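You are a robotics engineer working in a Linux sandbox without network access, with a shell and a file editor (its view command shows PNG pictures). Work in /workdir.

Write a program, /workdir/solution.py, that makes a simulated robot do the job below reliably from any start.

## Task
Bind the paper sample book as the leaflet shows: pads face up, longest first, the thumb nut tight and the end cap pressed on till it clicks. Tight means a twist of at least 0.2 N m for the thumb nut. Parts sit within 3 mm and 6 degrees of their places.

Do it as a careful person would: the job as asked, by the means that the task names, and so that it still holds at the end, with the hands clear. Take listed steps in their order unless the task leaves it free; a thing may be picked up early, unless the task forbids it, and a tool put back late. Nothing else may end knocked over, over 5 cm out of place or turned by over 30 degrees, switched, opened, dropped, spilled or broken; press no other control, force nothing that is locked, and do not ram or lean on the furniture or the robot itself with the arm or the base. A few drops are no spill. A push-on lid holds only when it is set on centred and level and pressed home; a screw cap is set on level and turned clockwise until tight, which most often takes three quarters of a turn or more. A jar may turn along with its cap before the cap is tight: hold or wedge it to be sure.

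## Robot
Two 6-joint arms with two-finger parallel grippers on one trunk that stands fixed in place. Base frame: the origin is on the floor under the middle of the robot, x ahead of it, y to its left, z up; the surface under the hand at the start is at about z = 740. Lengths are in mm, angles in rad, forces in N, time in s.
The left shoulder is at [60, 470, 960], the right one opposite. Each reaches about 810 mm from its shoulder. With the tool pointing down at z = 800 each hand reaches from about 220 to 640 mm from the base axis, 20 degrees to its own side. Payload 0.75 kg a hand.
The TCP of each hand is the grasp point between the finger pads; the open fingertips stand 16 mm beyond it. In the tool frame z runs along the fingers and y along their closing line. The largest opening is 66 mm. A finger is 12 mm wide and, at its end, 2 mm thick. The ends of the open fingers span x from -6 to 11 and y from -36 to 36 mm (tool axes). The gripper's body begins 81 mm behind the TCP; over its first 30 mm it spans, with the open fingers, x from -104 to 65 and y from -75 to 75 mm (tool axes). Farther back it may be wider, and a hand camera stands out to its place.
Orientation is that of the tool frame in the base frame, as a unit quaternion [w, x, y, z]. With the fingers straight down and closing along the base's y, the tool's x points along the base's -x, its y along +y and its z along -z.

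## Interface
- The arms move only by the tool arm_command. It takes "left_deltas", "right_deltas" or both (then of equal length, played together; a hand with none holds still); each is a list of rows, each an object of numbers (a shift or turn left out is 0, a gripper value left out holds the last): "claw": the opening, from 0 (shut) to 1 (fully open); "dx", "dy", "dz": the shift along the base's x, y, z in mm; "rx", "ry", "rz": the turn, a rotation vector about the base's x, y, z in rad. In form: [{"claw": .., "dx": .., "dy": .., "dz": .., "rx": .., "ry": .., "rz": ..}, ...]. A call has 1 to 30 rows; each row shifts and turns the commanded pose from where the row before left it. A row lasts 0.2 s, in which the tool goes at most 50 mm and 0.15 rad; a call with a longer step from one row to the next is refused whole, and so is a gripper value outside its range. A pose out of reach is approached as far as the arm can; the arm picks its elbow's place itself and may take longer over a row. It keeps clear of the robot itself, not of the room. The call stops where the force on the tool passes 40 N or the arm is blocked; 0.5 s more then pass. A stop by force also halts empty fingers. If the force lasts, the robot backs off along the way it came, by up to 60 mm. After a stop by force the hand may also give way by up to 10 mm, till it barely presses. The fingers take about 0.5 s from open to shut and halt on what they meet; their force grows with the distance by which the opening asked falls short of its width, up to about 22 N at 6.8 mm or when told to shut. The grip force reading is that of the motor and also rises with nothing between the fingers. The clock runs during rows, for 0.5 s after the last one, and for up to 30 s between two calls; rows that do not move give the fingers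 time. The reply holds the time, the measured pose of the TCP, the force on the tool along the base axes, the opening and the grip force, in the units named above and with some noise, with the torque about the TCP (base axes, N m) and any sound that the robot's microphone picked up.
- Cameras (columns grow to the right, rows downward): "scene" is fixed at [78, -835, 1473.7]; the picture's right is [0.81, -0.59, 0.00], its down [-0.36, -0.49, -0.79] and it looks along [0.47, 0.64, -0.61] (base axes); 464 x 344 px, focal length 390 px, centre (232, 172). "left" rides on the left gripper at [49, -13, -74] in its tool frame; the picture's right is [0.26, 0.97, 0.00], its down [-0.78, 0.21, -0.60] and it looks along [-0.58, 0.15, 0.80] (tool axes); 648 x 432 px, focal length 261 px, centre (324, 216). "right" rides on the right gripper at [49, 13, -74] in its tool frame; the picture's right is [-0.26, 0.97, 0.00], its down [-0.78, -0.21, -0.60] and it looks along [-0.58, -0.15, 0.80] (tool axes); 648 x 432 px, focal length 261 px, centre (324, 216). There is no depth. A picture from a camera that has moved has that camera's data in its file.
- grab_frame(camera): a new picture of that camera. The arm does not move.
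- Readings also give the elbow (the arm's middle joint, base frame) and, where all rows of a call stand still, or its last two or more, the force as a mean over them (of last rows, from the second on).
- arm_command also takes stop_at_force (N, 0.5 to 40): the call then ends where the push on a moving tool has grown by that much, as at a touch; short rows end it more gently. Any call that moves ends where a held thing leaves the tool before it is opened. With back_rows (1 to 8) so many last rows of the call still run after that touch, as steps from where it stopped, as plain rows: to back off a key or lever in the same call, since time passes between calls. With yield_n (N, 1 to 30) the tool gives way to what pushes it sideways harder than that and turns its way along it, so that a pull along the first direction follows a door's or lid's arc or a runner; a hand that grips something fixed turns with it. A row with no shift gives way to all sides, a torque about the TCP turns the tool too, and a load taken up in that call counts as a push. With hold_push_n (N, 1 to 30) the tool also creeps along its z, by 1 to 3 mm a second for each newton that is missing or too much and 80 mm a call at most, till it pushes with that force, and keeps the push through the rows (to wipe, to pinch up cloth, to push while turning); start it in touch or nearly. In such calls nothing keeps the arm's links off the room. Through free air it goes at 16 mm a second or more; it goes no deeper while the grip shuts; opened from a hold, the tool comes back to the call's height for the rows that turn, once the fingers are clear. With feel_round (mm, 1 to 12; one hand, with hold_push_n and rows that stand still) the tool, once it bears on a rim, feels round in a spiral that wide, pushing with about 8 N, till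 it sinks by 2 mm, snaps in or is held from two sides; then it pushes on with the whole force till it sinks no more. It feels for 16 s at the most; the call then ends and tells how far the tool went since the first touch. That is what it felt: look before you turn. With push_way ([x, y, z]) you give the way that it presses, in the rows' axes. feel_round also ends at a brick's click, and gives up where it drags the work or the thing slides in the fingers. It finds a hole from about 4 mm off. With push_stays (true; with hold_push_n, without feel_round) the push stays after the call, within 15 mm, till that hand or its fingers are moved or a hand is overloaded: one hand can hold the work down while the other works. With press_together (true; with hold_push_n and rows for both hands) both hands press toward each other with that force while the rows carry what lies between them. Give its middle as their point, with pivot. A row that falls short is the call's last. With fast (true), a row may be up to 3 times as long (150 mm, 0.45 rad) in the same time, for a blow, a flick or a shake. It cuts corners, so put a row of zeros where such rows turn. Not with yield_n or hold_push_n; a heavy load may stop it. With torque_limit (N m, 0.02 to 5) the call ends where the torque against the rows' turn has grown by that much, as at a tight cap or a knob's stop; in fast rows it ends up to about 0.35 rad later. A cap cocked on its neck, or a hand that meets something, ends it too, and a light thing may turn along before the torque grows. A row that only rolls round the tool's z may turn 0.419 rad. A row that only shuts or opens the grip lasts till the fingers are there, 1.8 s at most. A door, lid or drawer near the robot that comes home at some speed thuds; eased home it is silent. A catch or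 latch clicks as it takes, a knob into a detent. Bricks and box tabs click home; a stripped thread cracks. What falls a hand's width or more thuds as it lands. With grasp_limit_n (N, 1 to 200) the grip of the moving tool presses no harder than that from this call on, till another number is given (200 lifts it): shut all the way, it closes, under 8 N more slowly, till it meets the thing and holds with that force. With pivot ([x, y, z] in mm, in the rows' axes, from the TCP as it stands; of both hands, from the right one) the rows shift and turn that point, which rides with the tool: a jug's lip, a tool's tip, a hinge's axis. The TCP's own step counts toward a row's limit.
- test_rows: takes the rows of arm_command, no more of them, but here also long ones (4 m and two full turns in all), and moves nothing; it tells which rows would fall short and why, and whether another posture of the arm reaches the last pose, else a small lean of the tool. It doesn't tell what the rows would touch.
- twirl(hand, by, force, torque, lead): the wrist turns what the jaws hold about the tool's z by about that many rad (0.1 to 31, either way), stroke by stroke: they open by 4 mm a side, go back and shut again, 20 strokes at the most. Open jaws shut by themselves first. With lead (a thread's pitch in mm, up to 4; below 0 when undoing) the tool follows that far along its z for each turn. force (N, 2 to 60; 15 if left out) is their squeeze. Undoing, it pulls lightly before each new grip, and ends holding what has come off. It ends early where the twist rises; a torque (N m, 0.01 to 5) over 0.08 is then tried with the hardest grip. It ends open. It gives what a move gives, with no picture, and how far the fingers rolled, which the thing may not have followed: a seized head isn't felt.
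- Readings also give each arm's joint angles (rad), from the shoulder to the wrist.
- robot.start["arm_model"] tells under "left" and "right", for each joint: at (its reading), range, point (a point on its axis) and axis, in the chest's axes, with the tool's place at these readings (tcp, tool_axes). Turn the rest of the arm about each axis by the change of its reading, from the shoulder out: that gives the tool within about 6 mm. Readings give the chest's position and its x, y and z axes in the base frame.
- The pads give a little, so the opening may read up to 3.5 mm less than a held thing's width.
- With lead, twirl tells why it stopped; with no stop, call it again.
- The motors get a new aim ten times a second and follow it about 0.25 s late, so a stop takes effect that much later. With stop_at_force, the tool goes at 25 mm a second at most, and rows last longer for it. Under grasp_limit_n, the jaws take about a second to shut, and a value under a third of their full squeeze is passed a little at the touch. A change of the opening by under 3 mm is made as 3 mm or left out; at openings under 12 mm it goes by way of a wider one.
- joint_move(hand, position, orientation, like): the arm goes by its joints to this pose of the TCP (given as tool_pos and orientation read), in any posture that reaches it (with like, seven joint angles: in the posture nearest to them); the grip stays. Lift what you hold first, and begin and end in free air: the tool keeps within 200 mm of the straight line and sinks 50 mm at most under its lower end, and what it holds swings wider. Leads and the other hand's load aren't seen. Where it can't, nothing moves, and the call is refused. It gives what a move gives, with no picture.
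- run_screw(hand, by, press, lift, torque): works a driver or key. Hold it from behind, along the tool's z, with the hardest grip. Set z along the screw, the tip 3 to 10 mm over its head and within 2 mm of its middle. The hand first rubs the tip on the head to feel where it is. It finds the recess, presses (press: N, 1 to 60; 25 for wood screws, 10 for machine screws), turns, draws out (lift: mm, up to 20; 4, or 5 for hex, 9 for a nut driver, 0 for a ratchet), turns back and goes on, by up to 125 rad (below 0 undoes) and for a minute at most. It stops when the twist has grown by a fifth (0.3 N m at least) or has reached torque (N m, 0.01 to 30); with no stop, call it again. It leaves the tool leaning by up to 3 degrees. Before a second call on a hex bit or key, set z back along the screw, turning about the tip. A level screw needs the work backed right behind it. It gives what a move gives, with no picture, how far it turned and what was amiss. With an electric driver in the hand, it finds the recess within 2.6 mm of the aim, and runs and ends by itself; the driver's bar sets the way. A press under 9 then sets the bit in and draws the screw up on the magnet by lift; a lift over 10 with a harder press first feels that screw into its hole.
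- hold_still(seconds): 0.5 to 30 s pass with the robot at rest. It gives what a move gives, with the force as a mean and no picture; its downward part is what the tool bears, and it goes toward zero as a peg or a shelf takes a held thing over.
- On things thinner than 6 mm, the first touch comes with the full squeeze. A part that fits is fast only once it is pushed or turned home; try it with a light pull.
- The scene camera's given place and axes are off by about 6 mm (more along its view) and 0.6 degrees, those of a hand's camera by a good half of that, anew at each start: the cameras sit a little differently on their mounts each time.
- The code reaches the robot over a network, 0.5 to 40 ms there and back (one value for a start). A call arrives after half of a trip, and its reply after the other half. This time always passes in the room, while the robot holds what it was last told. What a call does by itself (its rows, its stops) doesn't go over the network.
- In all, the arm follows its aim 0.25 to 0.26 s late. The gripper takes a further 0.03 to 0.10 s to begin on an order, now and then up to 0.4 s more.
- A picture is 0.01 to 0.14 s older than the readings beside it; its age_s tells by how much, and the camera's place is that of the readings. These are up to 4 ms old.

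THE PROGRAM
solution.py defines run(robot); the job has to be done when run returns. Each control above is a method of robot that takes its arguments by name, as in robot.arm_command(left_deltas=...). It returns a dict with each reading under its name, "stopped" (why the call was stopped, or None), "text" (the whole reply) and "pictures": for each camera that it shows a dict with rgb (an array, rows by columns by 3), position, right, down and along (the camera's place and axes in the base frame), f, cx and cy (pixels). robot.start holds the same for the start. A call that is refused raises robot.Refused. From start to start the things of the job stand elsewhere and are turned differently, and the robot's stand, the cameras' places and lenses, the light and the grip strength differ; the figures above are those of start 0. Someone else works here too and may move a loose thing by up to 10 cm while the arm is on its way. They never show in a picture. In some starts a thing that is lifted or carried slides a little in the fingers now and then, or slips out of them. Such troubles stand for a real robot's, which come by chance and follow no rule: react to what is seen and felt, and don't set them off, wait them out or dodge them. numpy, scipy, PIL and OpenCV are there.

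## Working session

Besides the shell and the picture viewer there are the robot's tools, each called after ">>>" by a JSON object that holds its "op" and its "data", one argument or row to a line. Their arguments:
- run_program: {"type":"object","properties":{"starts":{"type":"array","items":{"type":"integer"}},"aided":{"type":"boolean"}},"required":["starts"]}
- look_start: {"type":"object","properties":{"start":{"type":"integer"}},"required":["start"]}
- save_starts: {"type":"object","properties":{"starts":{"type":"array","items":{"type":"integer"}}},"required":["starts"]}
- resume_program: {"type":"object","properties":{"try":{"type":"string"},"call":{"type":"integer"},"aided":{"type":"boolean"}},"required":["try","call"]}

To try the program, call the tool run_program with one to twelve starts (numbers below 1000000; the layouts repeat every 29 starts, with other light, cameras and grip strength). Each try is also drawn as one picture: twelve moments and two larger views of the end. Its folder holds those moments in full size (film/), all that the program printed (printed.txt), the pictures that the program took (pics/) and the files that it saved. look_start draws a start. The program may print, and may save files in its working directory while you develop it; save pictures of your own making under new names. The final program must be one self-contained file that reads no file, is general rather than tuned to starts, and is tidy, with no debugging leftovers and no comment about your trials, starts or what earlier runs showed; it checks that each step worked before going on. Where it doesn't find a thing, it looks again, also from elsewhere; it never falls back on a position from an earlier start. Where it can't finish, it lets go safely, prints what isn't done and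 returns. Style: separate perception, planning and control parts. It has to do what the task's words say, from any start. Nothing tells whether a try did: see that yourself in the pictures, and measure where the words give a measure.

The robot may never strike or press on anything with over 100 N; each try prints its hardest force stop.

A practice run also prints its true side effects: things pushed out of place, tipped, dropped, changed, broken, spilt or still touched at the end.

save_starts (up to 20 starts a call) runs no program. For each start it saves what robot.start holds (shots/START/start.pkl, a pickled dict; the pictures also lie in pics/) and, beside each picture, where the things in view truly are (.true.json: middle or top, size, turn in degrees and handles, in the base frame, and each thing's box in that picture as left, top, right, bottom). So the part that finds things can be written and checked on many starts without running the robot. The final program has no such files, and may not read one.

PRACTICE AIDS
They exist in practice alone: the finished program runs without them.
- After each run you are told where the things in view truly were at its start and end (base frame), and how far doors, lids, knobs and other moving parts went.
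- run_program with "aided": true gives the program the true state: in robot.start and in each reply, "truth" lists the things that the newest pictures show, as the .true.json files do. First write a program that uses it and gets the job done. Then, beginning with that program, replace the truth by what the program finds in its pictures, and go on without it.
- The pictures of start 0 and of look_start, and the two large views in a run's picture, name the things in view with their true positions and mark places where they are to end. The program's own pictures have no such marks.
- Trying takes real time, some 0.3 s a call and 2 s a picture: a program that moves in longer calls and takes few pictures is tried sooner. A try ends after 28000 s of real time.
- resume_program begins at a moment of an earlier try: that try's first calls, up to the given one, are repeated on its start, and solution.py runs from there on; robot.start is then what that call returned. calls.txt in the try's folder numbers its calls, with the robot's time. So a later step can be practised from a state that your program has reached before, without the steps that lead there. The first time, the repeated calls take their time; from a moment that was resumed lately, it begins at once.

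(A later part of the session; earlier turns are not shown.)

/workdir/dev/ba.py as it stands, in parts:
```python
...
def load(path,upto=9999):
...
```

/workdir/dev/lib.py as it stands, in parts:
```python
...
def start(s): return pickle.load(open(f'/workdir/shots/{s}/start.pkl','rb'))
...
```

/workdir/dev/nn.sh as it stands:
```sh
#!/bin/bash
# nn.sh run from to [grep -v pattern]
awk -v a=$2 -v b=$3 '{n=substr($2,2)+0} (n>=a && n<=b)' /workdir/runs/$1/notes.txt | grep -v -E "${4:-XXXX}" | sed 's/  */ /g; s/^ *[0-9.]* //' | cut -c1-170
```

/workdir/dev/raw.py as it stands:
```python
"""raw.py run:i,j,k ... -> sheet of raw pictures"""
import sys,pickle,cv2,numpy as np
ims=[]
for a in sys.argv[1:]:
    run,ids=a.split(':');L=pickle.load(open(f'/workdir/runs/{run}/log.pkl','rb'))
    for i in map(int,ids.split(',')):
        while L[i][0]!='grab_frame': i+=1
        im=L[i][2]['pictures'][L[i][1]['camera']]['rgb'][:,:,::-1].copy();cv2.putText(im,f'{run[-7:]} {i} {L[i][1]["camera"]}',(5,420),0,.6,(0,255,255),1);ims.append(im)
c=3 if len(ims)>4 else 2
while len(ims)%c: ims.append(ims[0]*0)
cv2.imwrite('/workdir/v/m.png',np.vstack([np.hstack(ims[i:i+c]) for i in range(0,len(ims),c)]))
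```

View /workdir/v/m.png

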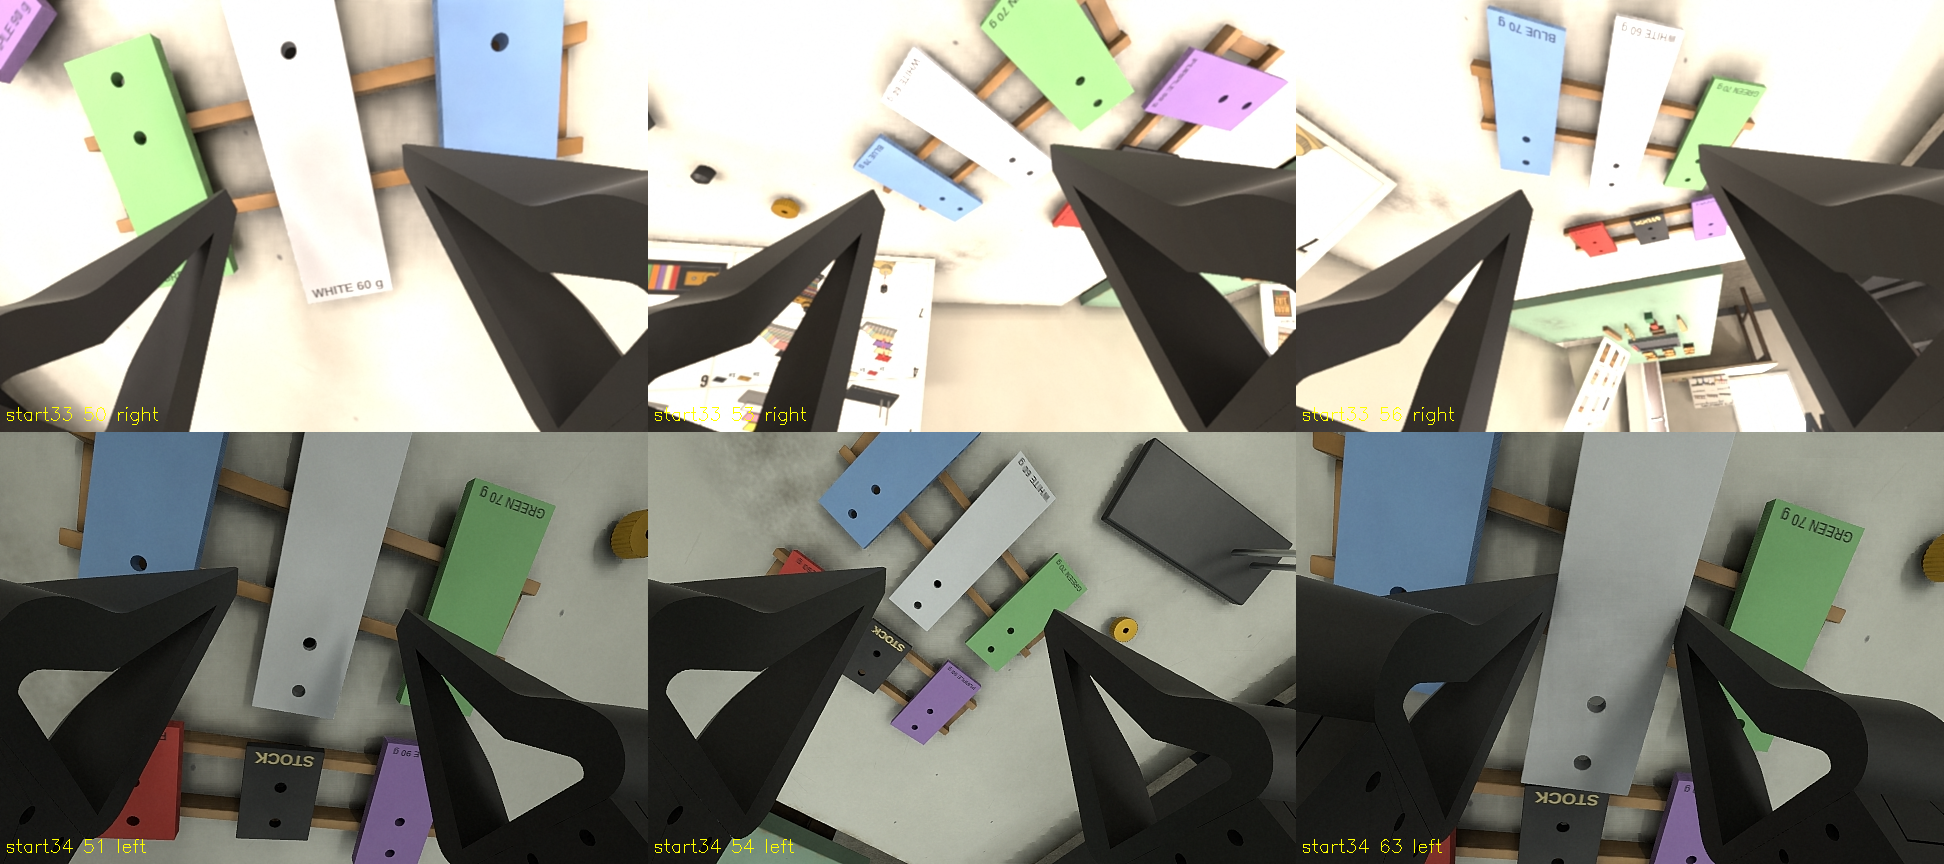

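>>> {"op": "save_starts", "data": {
  "starts": [100,101,102,103,104,105,106,107,108,109,110,111,112,113,114,115,116,117,118,119]
}}

```text
shots/100: start.pkl, pics/000_scene.true.json, pics/000_right.true.json, pics/000_left.true.json
shots/101: start.pkl, pics/000_scene.true.json, pics/000_right.true.json, pics/000_left.true.json
shots/102: start.pkl, pics/000_scene.true.json, pics/000_right.true.json, pics/000_left.true.json
shots/103: start.pkl, pics/000_scene.true.json, pics/000_right.true.json, pics/000_left.true.json
shots/104: start.pkl, pics/000_scene.true.json, pics/000_right.true.json, pics/000_left.true.json
shots/105: start.pkl, pics/000_scene.true.json, pics/000_right.true.json, pics/000_left.true.json
shots/106: start.pkl, pics/000_scene.true.json, pics/000_right.true.json, pics/000_left.true.json
shots/107: start.pkl, pics/000_scene.true.json, pics/000_right.true.json, pics/000_left.true.json
shots/108: start.pkl, pics/000_scene.true.json, pics/000_right.true.json, pics/000_left.true.json
shots/109: start.pkl, pics/000_scene.true.json, pics/000_right.true.json, pics/000_left.true.json
shots/110: start.pkl, pics/000_scene.true.json, pics/000_right.true.json, pics/000_left.true.json
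shots/111: start.pkl, pics/000_scene.true.json, pics/000_right.true.json, pics/000_left.true.json
shots/112: start.pkl, pics/000_scene.true.json, pics/000_right.true.json, pics/000_left.true.json
shots/113: start.pkl, pics/000_scene.true.json, pics/000_right.true.json, pics/000_left.true.json
shots/114: start.pkl, pics/000_scene.true.json, pics/000_right.true.json, pics/000_left.true.json
shots/115: start.pkl, pics/000_scene.true.json, pics/000_right.true.json, pics/000_left.true.json
shots/116: start.pkl, pics/000_scene.true.json, pics/000_right.true.json, pics/000_left.true.json
shots/117: start.pkl, pics/000_scene.true.json, pics/000_right.true.json, pics/000_left.true.json
shots/118: start.pkl, pics/000_scene.true.json, pics/000_right.true.json, pics/000_left.true.json
shots/119: start.pkl, pics/000_scene.true.json, pics/000_right.true.json, pics/000_left.true.json
```

>>> {"op": "save_starts", "data": {
  "starts": [120,121,122,123,124,125,126,127,128,129,130,131,132,133,134,135,136,137,138,139]
}}

```text
shots/120: start.pkl, pics/000_scene.true.json, pics/000_right.true.json, pics/000_left.true.json
shots/121: start.pkl, pics/000_scene.true.json, pics/000_right.true.json, pics/000_left.true.json
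shots/122: start.pkl, pics/000_scene.true.json, pics/000_right.true.json, pics/000_left.true.json
shots/123: start.pkl, pics/000_scene.true.json, pics/000_right.true.json, pics/000_left.true.json
shots/124: start.pkl, pics/000_scene.true.json, pics/000_right.true.json, pics/000_left.true.json
shots/125: start.pkl, pics/000_scene.true.json, pics/000_right.true.json, pics/000_left.true.json
shots/126: start.pkl, pics/000_scene.true.json, pics/000_right.true.json, pics/000_left.true.json
shots/127: start.pkl, pics/000_scene.true.json, pics/000_right.true.json, pics/000_left.true.json
shots/128: start.pkl, pics/000_scene.true.json, pics/000_right.true.json, pics/000_left.true.json
shots/129: start.pkl, pics/000_scene.true.json, pics/000_right.true.json, pics/000_left.true.json
shots/130: start.pkl, pics/000_scene.true.json, pics/000_right.true.json, pics/000_left.true.json
shots/131: start.pkl, pics/000_scene.true.json, pics/000_right.true.json, pics/000_left.true.json
shots/132: start.pkl, pics/000_scene.true.json, pics/000_right.true.json, pics/000_left.true.json
shots/133: start.pkl, pics/000_scene.true.json, pics/000_right.true.json, pics/000_left.true.json
shots/134: start.pkl, pics/000_scene.true.json, pics/000_right.true.json, pics/000_left.true.json
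shots/135: start.pkl, pics/000_scene.true.json, pics/000_right.true.json, pics/000_left.true.json
shots/136: start.pkl, pics/000_scene.true.json, pics/000_right.true.json, pics/000_left.true.json
shots/137: start.pkl, pics/000_scene.true.json, pics/000_right.true.json, pics/000_left.true.json
shots/138: start.pkl, pics/000_scene.true.json, pics/000_right.true.json, pics/000_left.true.json
shots/139: start.pkl, pics/000_scene.true.json, pics/000_right.true.json, pics/000_left.true.json
```

>>> {"op": "save_starts", "data": {
  "starts": [140,141,142,143,144,145,146,147,148,149,150,151,152,153,154,155,156,157,158,159]
}}

```text
shots/140: start.pkl, pics/000_scene.true.json, pics/000_right.true.json, pics/000_left.true.json
shots/141: start.pkl, pics/000_scene.true.json, pics/000_right.true.json, pics/000_left.true.json
shots/142: start.pkl, pics/000_scene.true.json, pics/000_right.true.json, pics/000_left.true.json
shots/143: start.pkl, pics/000_scene.true.json, pics/000_right.true.json, pics/000_left.true.json
shots/144: start.pkl, pics/000_scene.true.json, pics/000_right.true.json, pics/000_left.true.json
shots/145: start.pkl, pics/000_scene.true.json, pics/000_right.true.json, pics/000_left.true.json
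shots/146: start.pkl, pics/000_scene.true.json, pics/000_right.true.json, pics/000_left.true.json
shots/147: start.pkl, pics/000_scene.true.json, pics/000_right.true.json, pics/000_left.true.json
shots/148: start.pkl, pics/000_scene.true.json, pics/000_right.true.json, pics/000_left.true.json
shots/149: start.pkl, pics/000_scene.true.json, pics/000_right.true.json, pics/000_left.true.json
shots/150: start.pkl, pics/000_scene.true.json, pics/000_right.true.json, pics/000_left.true.json
shots/151: start.pkl, pics/000_scene.true.json, pics/000_right.true.json, pics/000_left.true.json
shots/152: start.pkl, pics/000_scene.true.json, pics/000_right.true.json, pics/000_left.true.json
shots/153: start.pkl, pics/000_scene.true.json, pics/000_right.true.json, pics/000_left.true.json
shots/154: start.pkl, pics/000_scene.true.json, pics/000_right.true.json, pics/000_left.true.json
shots/155: start.pkl, pics/000_scene.true.json, pics/000_right.true.json, pics/000_left.true.json
shots/156: start.pkl, pics/000_scene.true.json, pics/000_right.true.json, pics/000_left.true.json
shots/157: start.pkl, pics/000_scene.true.json, pics/000_right.true.json, pics/000_left.true.json
shots/158: start.pkl, pics/000_scene.true.json, pics/000_right.true.json, pics/000_left.true.json
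shots/159: start.pkl, pics/000_scene.true.json, pics/000_right.true.json, pics/000_left.true.json
```

>>> {"op": "save_starts", "data": {
  "starts": [160,161,162,163,164,165,166,167,168,169,170,171,172,173,174,175,176,177,178,179]
}}

```text
shots/160: start.pkl, pics/000_scene.true.json, pics/000_right.true.json, pics/000_left.true.json
shots/161: start.pkl, pics/000_scene.true.json, pics/000_right.true.json, pics/000_left.true.json
shots/162: start.pkl, pics/000_scene.true.json, pics/000_right.true.json, pics/000_left.true.json
shots/163: start.pkl, pics/000_scene.true.json, pics/000_right.true.json, pics/000_left.true.json
shots/164: start.pkl, pics/000_scene.true.json, pics/000_right.true.json, pics/000_left.true.json
shots/165: start.pkl, pics/000_scene.true.json, pics/000_right.true.json, pics/000_left.true.json
shots/166: start.pkl, pics/000_scene.true.json, pics/000_right.true.json, pics/000_left.true.json
shots/167: start.pkl, pics/000_scene.true.json, pics/000_right.true.json, pics/000_left.true.json
shots/168: start.pkl, pics/000_scene.true.json, pics/000_right.true.json, pics/000_left.true.json
shots/169: start.pkl, pics/000_scene.true.json, pics/000_right.true.json, pics/000_left.true.json
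shots/170: start.pkl, pics/000_scene.true.json, pics/000_right.true.json, pics/000_left.true.json
shots/171: start.pkl, pics/000_scene.true.json, pics/000_right.true.json, pics/000_left.true.json
shots/172: start.pkl, pics/000_scene.true.json, pics/000_right.true.json, pics/000_left.true.json
shots/173: start.pkl, pics/000_scene.true.json, pics/000_right.true.json, pics/000_left.true.json
shots/174: start.pkl, pics/000_scene.true.json, pics/000_right.true.json, pics/000_left.true.json
shots/175: start.pkl, pics/000_scene.true.json, pics/000_right.true.json, pics/000_left.true.json
shots/176: start.pkl, pics/000_scene.true.json, pics/000_right.true.json, pics/000_left.true.json
shots/177: start.pkl, pics/000_scene.true.json, pics/000_right.true.json, pics/000_left.true.json
shots/178: start.pkl, pics/000_scene.true.json, pics/000_right.true.json, pics/000_left.true.json
shots/179: start.pkl, pics/000_scene.true.json, pics/000_right.true.json, pics/000_left.true.json
```

>>> {"op": "save_starts", "data": {
  "starts": [29,30,31,32,33,34,35,36,37,38,39,40,41,42,43,44,45,46,47,48]
}}

```text
shots/29: start.pkl, pics/000_scene.true.json, pics/000_right.true.json, pics/000_left.true.json
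shots/30: start.pkl, pics/000_scene.true.json, pics/000_right.true.json, pics/000_left.true.json
shots/31: start.pkl, pics/000_scene.true.json, pics/000_right.true.json, pics/000_left.true.json
shots/32: start.pkl, pics/000_scene.true.json, pics/000_right.true.json, pics/000_left.true.json
shots/33: start.pkl, pics/000_scene.true.json, pics/000_right.true.json, pics/000_left.true.json
shots/34: start.pkl, pics/000_scene.true.json, pics/000_right.true.json, pics/000_left.true.json
shots/35: start.pkl, pics/000_scene.true.json, pics/000_right.true.json, pics/000_left.true.json
shots/36: start.pkl, pics/000_scene.true.json, pics/000_right.true.json, pics/000_left.true.json
shots/37: start.pkl, pics/000_scene.true.json, pics/000_right.true.json, pics/000_left.true.json
shots/38: start.pkl, pics/000_scene.true.json, pics/000_right.true.json, pics/000_left.true.json
shots/39: start.pkl, pics/000_scene.true.json, pics/000_right.true.json, pics/000_left.true.json
shots/40: start.pkl, pics/000_scene.true.json, pics/000_right.true.json, pics/000_left.true.json
shots/41: start.pkl, pics/000_scene.true.json, pics/000_right.true.json, pics/000_left.true.json
shots/42: start.pkl, pics/000_scene.true.json, pics/000_right.true.json, pics/000_left.true.json
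shots/43: start.pkl, pics/000_scene.true.json, pics/000_right.true.json, pics/000_left.true.json
shots/44: start.pkl, pics/000_scene.true.json, pics/000_right.true.json, pics/000_left.true.json
shots/45: start.pkl, pics/000_scene.true.json, pics/000_right.true.json, pics/000_left.true.json
shots/46: start.pkl, pics/000_scene.true.json, pics/000_right.true.json, pics/000_left.true.json
shots/47: start.pkl, pics/000_scene.true.json, pics/000_right.true.json, pics/000_left.true.json
shots/48: start.pkl, pics/000_scene.true.json, pics/000_right.true.json, pics/000_left.true.json
```

```bash
cd /workdir/dev; cat > ex.py <<'E'
from lib import *
import os
rows=[]
for s in sorted(map(int,os.listdir('/workdir/shots'))):
    st=start(s)
    for h in('left','right','scene'):
        im=st['pictures'][h]['rgb'];top=im[:150].reshape(-1,3) if h!='scene' else im[120:300,120:350].reshape(-1,3);w=np.percentile(top,70,axis=0)
        rows.append((s,h,w,(top>=253).mean(axis=0)))
H=[r for r in rows if r[1]!='scene']
print(len(H));print(np.percentile([r[2].mean() for r in H],[0,2,10,25,50,75,90,95,98,100]))
for r in sorted(H,key=lambda r:-r[2].max())[:26]: print(r,[x[2].mean().round() for x in rows if x[0]==r[0]])
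print()
for r in sorted(H,key=lambda r:r[2].max())[:6]: print(r)
c=np.log(np.array([r[2] for r in H]));print(np.percentile(c[:,0]-c[:,1],[0,5,50,95,100]),np.percentile(c[:,1]-c[:,2],[0,5,50,95,100]))
E
python3 ex.py; cat /workdir/shots/33/pics/000_right.json
```

```text
258
[109.33 144.71 158.67 166.08 179.67 195.5  208.33 215.38 224.96 255.  ]
(33, 'right', array([255., 255., 255.]), array([0.81, 0.81, 0.71])) [np.float64(181.0), np.float64(255.0), np.float64(171.0)]
(139, 'left', array([248., 239., 216.]), array([0.07, 0.  , 0.  ])) [np.float64(234.0), np.float64(218.0), np.float64(214.0)]
(28, 'left', array([242., 245., 245.]), array([0.09, 0.15, 0.15])) [np.float64(244.0), np.float64(199.0), np.float64(203.0)]
(44, 'left', array([242., 238., 220.]), array([0.15, 0.1 , 0.  ])) [np.float64(233.0), np.float64(211.0), np.float64(186.0)]
(159, 'right', array([241., 228., 207.]), array([0.16, 0.02, 0.  ])) [np.float64(197.0), np.float64(225.0), np.float64(193.0)]
(134, 'right', array([238., 234., 218.]), array([0., 0., 0.])) [np.float64(215.0), np.float64(230.0), np.float64(203.0)]
(139, 'right', array([230., 224., 201.]), array([0., 0., 0.])) [np.float64(234.0), np.float64(218.0), np.float64(214.0)]
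(120, 'right', array([229., 223., 195.]), array([0.01, 0.  , 0.  ])) [np.float64(188.0), np.float64(216.0), np.float64(195.0)]
(142, 'right', array([229., 222., 201.]), array([0.01, 0.  , 0.  ])) [np.float64(159.0), np.float64(217.0), np.float64(154.0)]
(41, 'left', array([227., 222., 210.]), array([0., 0., 0.])) [np.float64(220.0), np.float64(178.0), np.float64(167.0)]
(44, 'right', array([226., 213., 194.]), array([0.04, 0.  , 0.  ])) [np.float64(233.0), np.float64(211.0), np.float64(186.0)]
(163, 'left', array([226., 219., 215.]), array([0.02, 0.01, 0.  ])) [np.float64(220.0), np.float64(205.0), np.float64(197.0)]
(46, 'left', array([225., 189., 163.]), array([0.01, 0.  , 0.  ])) [np.float64(192.0), np.float64(180.0), np.float64(154.0)]
(102, 'left', array([222., 225., 221.]), array([0., 0., 0.])) [np.float64(223.0), np.float64(181.0), np.float64(168.0)]
(110, 'right', array([225., 207., 192.]), array([0., 0., 0.])) [np.float64(212.0), np.float64(208.0), np.float64(201.0)]
(38, 'right', array([223., 217., 193.]), array([0., 0., 0.])) [np.float64(183.0), np.float64(211.0), np.float64(196.0)]
(151, 'left', array([223., 213., 189.]), array([0.01, 0.  , 0.  ])) [np.float64(208.0), np.float64(200.0), np.float64(191.0)]
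(4, 'right', array([222., 205., 180.]), array([0., 0., 0.])) [np.float64(208.0), np.float64(202.0), np.float64(209.0)]
(35, 'right', array([222., 209., 188.]), array([0., 0., 0.])) [np.float64(205.0), np.float64(206.0), np.float64(170.0)]
(43, 'left', array([221., 217., 196.]), array([0.01, 0.  , 0.  ])) [np.float64(211.0), np.float64(154.0), np.float64(167.0)]
(134, 'left', array([220., 221., 205.]), array([0., 0., 0.])) [np.float64(215.0), np.float64(230.0), np.float64(203.0)]
(20, 'right', array([219., 220., 201.]), array([0., 0., 0.])) [np.float64(197.0), np.float64(213.0), np.float64(197.0)]
(179, 'right', array([220., 216., 212.]), array([0.13, 0.09, 0.06])) [np.float64(192.0), np.float64(216.0), np.float64(171.0)]
(4, 'left', array([219., 214., 192.]), array([0., 0., 0.])) [np.float64(208.0), np.float64(202.0), np.float64(209.0)]
(14, 'left', array([219., 211., 197.]), array([0., 0., 0.])) [np.float64(209.0), np.float64(187.0), np.float64(224.0)]
(25, 'right', array([210., 218., 209.]), array([0., 0., 0.])) [np.float64(197.0), np.float64(212.0), np.float64(190.0)]

(3, 'left', array([110., 111., 107.]), array([0., 0., 0.]))
(122, 'right', array([135., 128., 118.]), array([0., 0., 0.]))
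(160, 'left', array([136., 135., 129.]), array([0., 0., 0.]))
(150, 'left', array([130., 143., 115.]), array([0., 0., 0.]))
(5, 'right', array([151., 150., 141.]), array([0., 0., 0.]))
(103, 'right', array([151., 144., 134.]), array([0., 0., 0.]))
[-0.18 -0.04  0.02  0.07  0.17] [-0.09  0.02  0.08  0.13  0.22]
{"position": [254.7, -276.1, 1194.4], "right": [0.2535, 0.9673, -0.0042], "down": [0.779, -0.2016, 0.5937], "along": [0.5735, -0.1537, -0.8047], "f": 260.9, "cx": 324.0, "cy": 216.0, "age_s": 0.026}
```

```bash
cd /workdir/dev; cat > t0.py <<'E'
from lib import *
import os,collections
D=collections.defaultdict(list)
for s in sorted(map(int,os.listdir('/workdir/shots'))):
    for c in('scene','left','right'):
        t=[t for t in json.load(open(f'/workdir/shots/{s}/pics/000_{c}.true.json'))['things'] if 'clamp' in t['name']]
        if t: D[s%29].append((s,*map(round,t[0]['centre']),round(t[0]['yaw']),round(t[0]['tilt'])));break
for k in range(29): print(k,D[k][:3])
E
python3 t0.py; ./nn.sh 030_start41 476 510 'turn \[' | tail -30; python3 raw.py 030_start41:30,33,36,39
```

```text
0 [(0, 548, -567, 743, -32, 0), (29, 548, -567, 743, -32, 0), (116, 548, -567, 743, -32, 0)]
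1 [(1, 386, -427, 743, -142, 0), (30, 386, -427, 743, -142, 0), (117, 386, -427, 743, -142, 0)]
2 [(2, 662, -504, 743, -97, 0), (31, 662, -504, 743, -97, 0), (118, 662, -504, 743, -97, 0)]
3 [(3, 334, -486, 743, 75, 0), (32, 334, -486, 743, 75, 0), (119, 334, -486, 743, 75, 0)]
4 [(4, 323, -481, 743, -46, 0), (33, 323, -481, 743, -46, 0), (120, 323, -481, 743, -46, 0)]
5 [(5, 768, -468, 755, 30, 0), (34, 768, -468, 755, 30, 0), (121, 768, -468, 755, 30, 0)]
6 [(6, 634, -442, 750, -163, 30), (35, 634, -442, 750, -163, 30), (151, 634, -442, 750, -163, 30)]
7 [(7, 553, -638, 743, 160, 0), (36, 553, -638, 743, 160, 0), (123, 553, -638, 743, 160, 0)]
8 [(8, 349, -327, 743, -31, 0), (37, 349, -327, 743, -31, 0), (124, 349, -327, 743, -31, 0)]
9 [(9, 667, -145, 743, 69, 0), (38, 667, -145, 743, 69, 0), (125, 667, -145, 743, 69, 0)]
10 [(10, 572, -175, 743, -113, 0), (39, 572, -175, 743, -113, 0), (126, 572, -175, 743, -113, 0)]
11 [(11, 328, -237, 743, -148, 0), (40, 328, -237, 743, -148, 0), (127, 328, -237, 743, -148, 0)]
12 [(12, 779, -485, 753, -9, 13), (41, 779, -485, 753, -9, 13), (128, 779, -485, 753, -9, 13)]
13 [(13, 609, -524, 755, 138, 0), (42, 609, -524, 755, 138, 0), (100, 609, -524, 755, 138, 0)]
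14 [(14, 304, -330, 743, 28, 0), (43, 304, -330, 743, 28, 0), (101, 304, -330, 743, 28, 0)]
15 [(15, 346, -499, 743, -13, 0), (44, 347, -499, 743, -13, 0), (102, 346, -499, 743, -13, 0)]
16 [(16, 443, -669, 743, 23, 0), (45, 443, -669, 743, 23, 0), (103, 444, -669, 743, 23, 0)]
17 [(17, 329, -308, 743, 178, 0), (46, 329, -308, 743, 178, 0), (104, 329, -308, 743, 178, 0)]
18 [(18, 658, -400, 750, -137, 14), (47, 657, -400, 750, -137, 14), (105, 658, -400, 750, -137, 14)]
19 [(19, 561, -101, 743, -87, 0), (48, 561, -101, 743, -87, 0), (106, 561, -101, 743, -87, 0)]
20 [(20, 544, -471, 750, 89, 14), (107, 544, -471, 750, 89, 14), (136, 544, -471, 750, 89, 14)]
21 [(21, 703, -319, 743, 7, 0), (108, 703, -319, 743, 7, 0), (137, 703, -319, 743, 7, 0)]
22 [(22, 656, -642, 743, 154, 0), (109, 656, -642, 743, 154, 0), (138, 657, -642, 743, 154, 0)]
23 [(23, 599, -246, 743, 144, 0), (110, 599, -246, 743, 144, 0), (139, 599, -246, 743, 144, 0)]
24 [(24, 674, -486, 743, -18, 0), (111, 674, -485, 743, -18, 0), (140, 674, -486, 743, -18, 0)]
25 [(25, 625, -679, 743, -52, 0), (112, 626, -679, 743, -52, 0), (141, 625, -679, 743, -52, 0)]
26 [(26, 367, -392, 743, -40, 0), (113, 367, -391, 743, -40, 0), (142, 367, -392, 743, -40, 0)]
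27 [(27, 551, -586, 753, -159, 28), (114, 550, -586, 753, -159, 28), (143, 550, -586, 753, -159, 28)]
28 [(28, 321, -334, 743, 91, 0), (115, 321, -334, 743, 91, 0), (144, 321, -334, 743, 91, 0)]
#489 < aim True
#490 T cover [ 410. -117. 876. 148. 0.] -> [ 435. -131. 863. 148. 1.]
#490 < move R (449.8,-132.5,878.4 y-33.3 s12.1) [-0.12 0.11 -1.24 0.08 -0.06 0.37] [-5.30 -4.20 2.80]
#490 < line_up [ -0.2 -1.66 106.8 -0.99 0.19 0.37]
#491 T cover [ 435. -131. 863. 148. 1.] -> [ 433. -133. 849. 147. 0.]
#492 grip True [ 0.24 -0.02 -0.1 -0. 0.06 0.02] tip [0.89 0.05 1.81]
#492 < observe r stand sh0.30 sc1.00 sp0.01 mk0.92 (454.9,-137.0,754.0 y147.5 s0.0)
#492 < reached 95.50 True [ 1.07 0.89 93.19 0.18 -0.23 0.5 ]
#493 T cover [ 433. -133. 849. 147. 0.] -> [ 434. -133. 840. 147. 0.]
#493 < move R (449.5,-133.5,856.5 y-33.3 s11.8) [-0.33 0.03 -2.12 -0.26 0.35 0.16] [0.30 1.30 5.70]
#493 > thread R
#494 T cover [ 434. -133. 840. 147. 0.] -> [ 433. -133. 831. 147. 0.]
#494 < move R (449.5,-133.5,847.5 y-33.3 s11.8) [-0.72 -0.59 -2.17 -0.18 0.22 0.05] [1.60 1.60 4.70]
#495 T cover [ 433. -133. 831. 147. 0.] -> [ 434. -133. 820. 147. 0.]
#495 < move R (449.5,-133.5,836.5 y-33.3 s11.8) [-0.68 -0.47 -1.9 -0.12 0.14 -0.11] [2.70 2.40 5.90]
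#496 grip True [ 0.03 0.09 0.09 -0.12 -0.06 0.03] tip [ 0.86 -0.05 1.71]
#496 < observe r stand sh0.51 sc1.00 sp0.06 mk0.94 (454.9,-137.2,754.0 y147.5 s0.0)
#496 < reached 68.50 True [ 0.43 0.8 64.22 0.06 -0.11 -0.05]
#497 < move R (449.6,-133.5,834.9 y-33.3 s11.9) [-0.12 -0.01 -1.39 -0.11 0.21 -0.14] [-12.80 -13.10 3.20]
#497 < thread True
#499 < move R (450.0,-133.5,890.0 y-33.5 s12.1) [-1.55 0.1 -7.26 -0.24 0.63 -0.04] [0.90 0.90 -8.30]
#499 > check_seat R cover
#502 < observe r stand sh0.81 sc0.98 sp0.07 mk0.91 (455.0,-137.3,754.0 y147.5 s0.0)
#502 < on_stand cover [-0.6 -0.57 62.17 0.43 -0.96 -0.1 ]
#502 < check_seat True
#502 checkpoint clamp
#502 > bind clamp
#502 > free clamp []
#502 > withdraw
#503 < move R (438.7,-126.6,890.0 y-30.2 s0.9) [-0.37 0.29 -5.28 -0.21 0.45 0.01] [1.30 1.90 -8.50]
```

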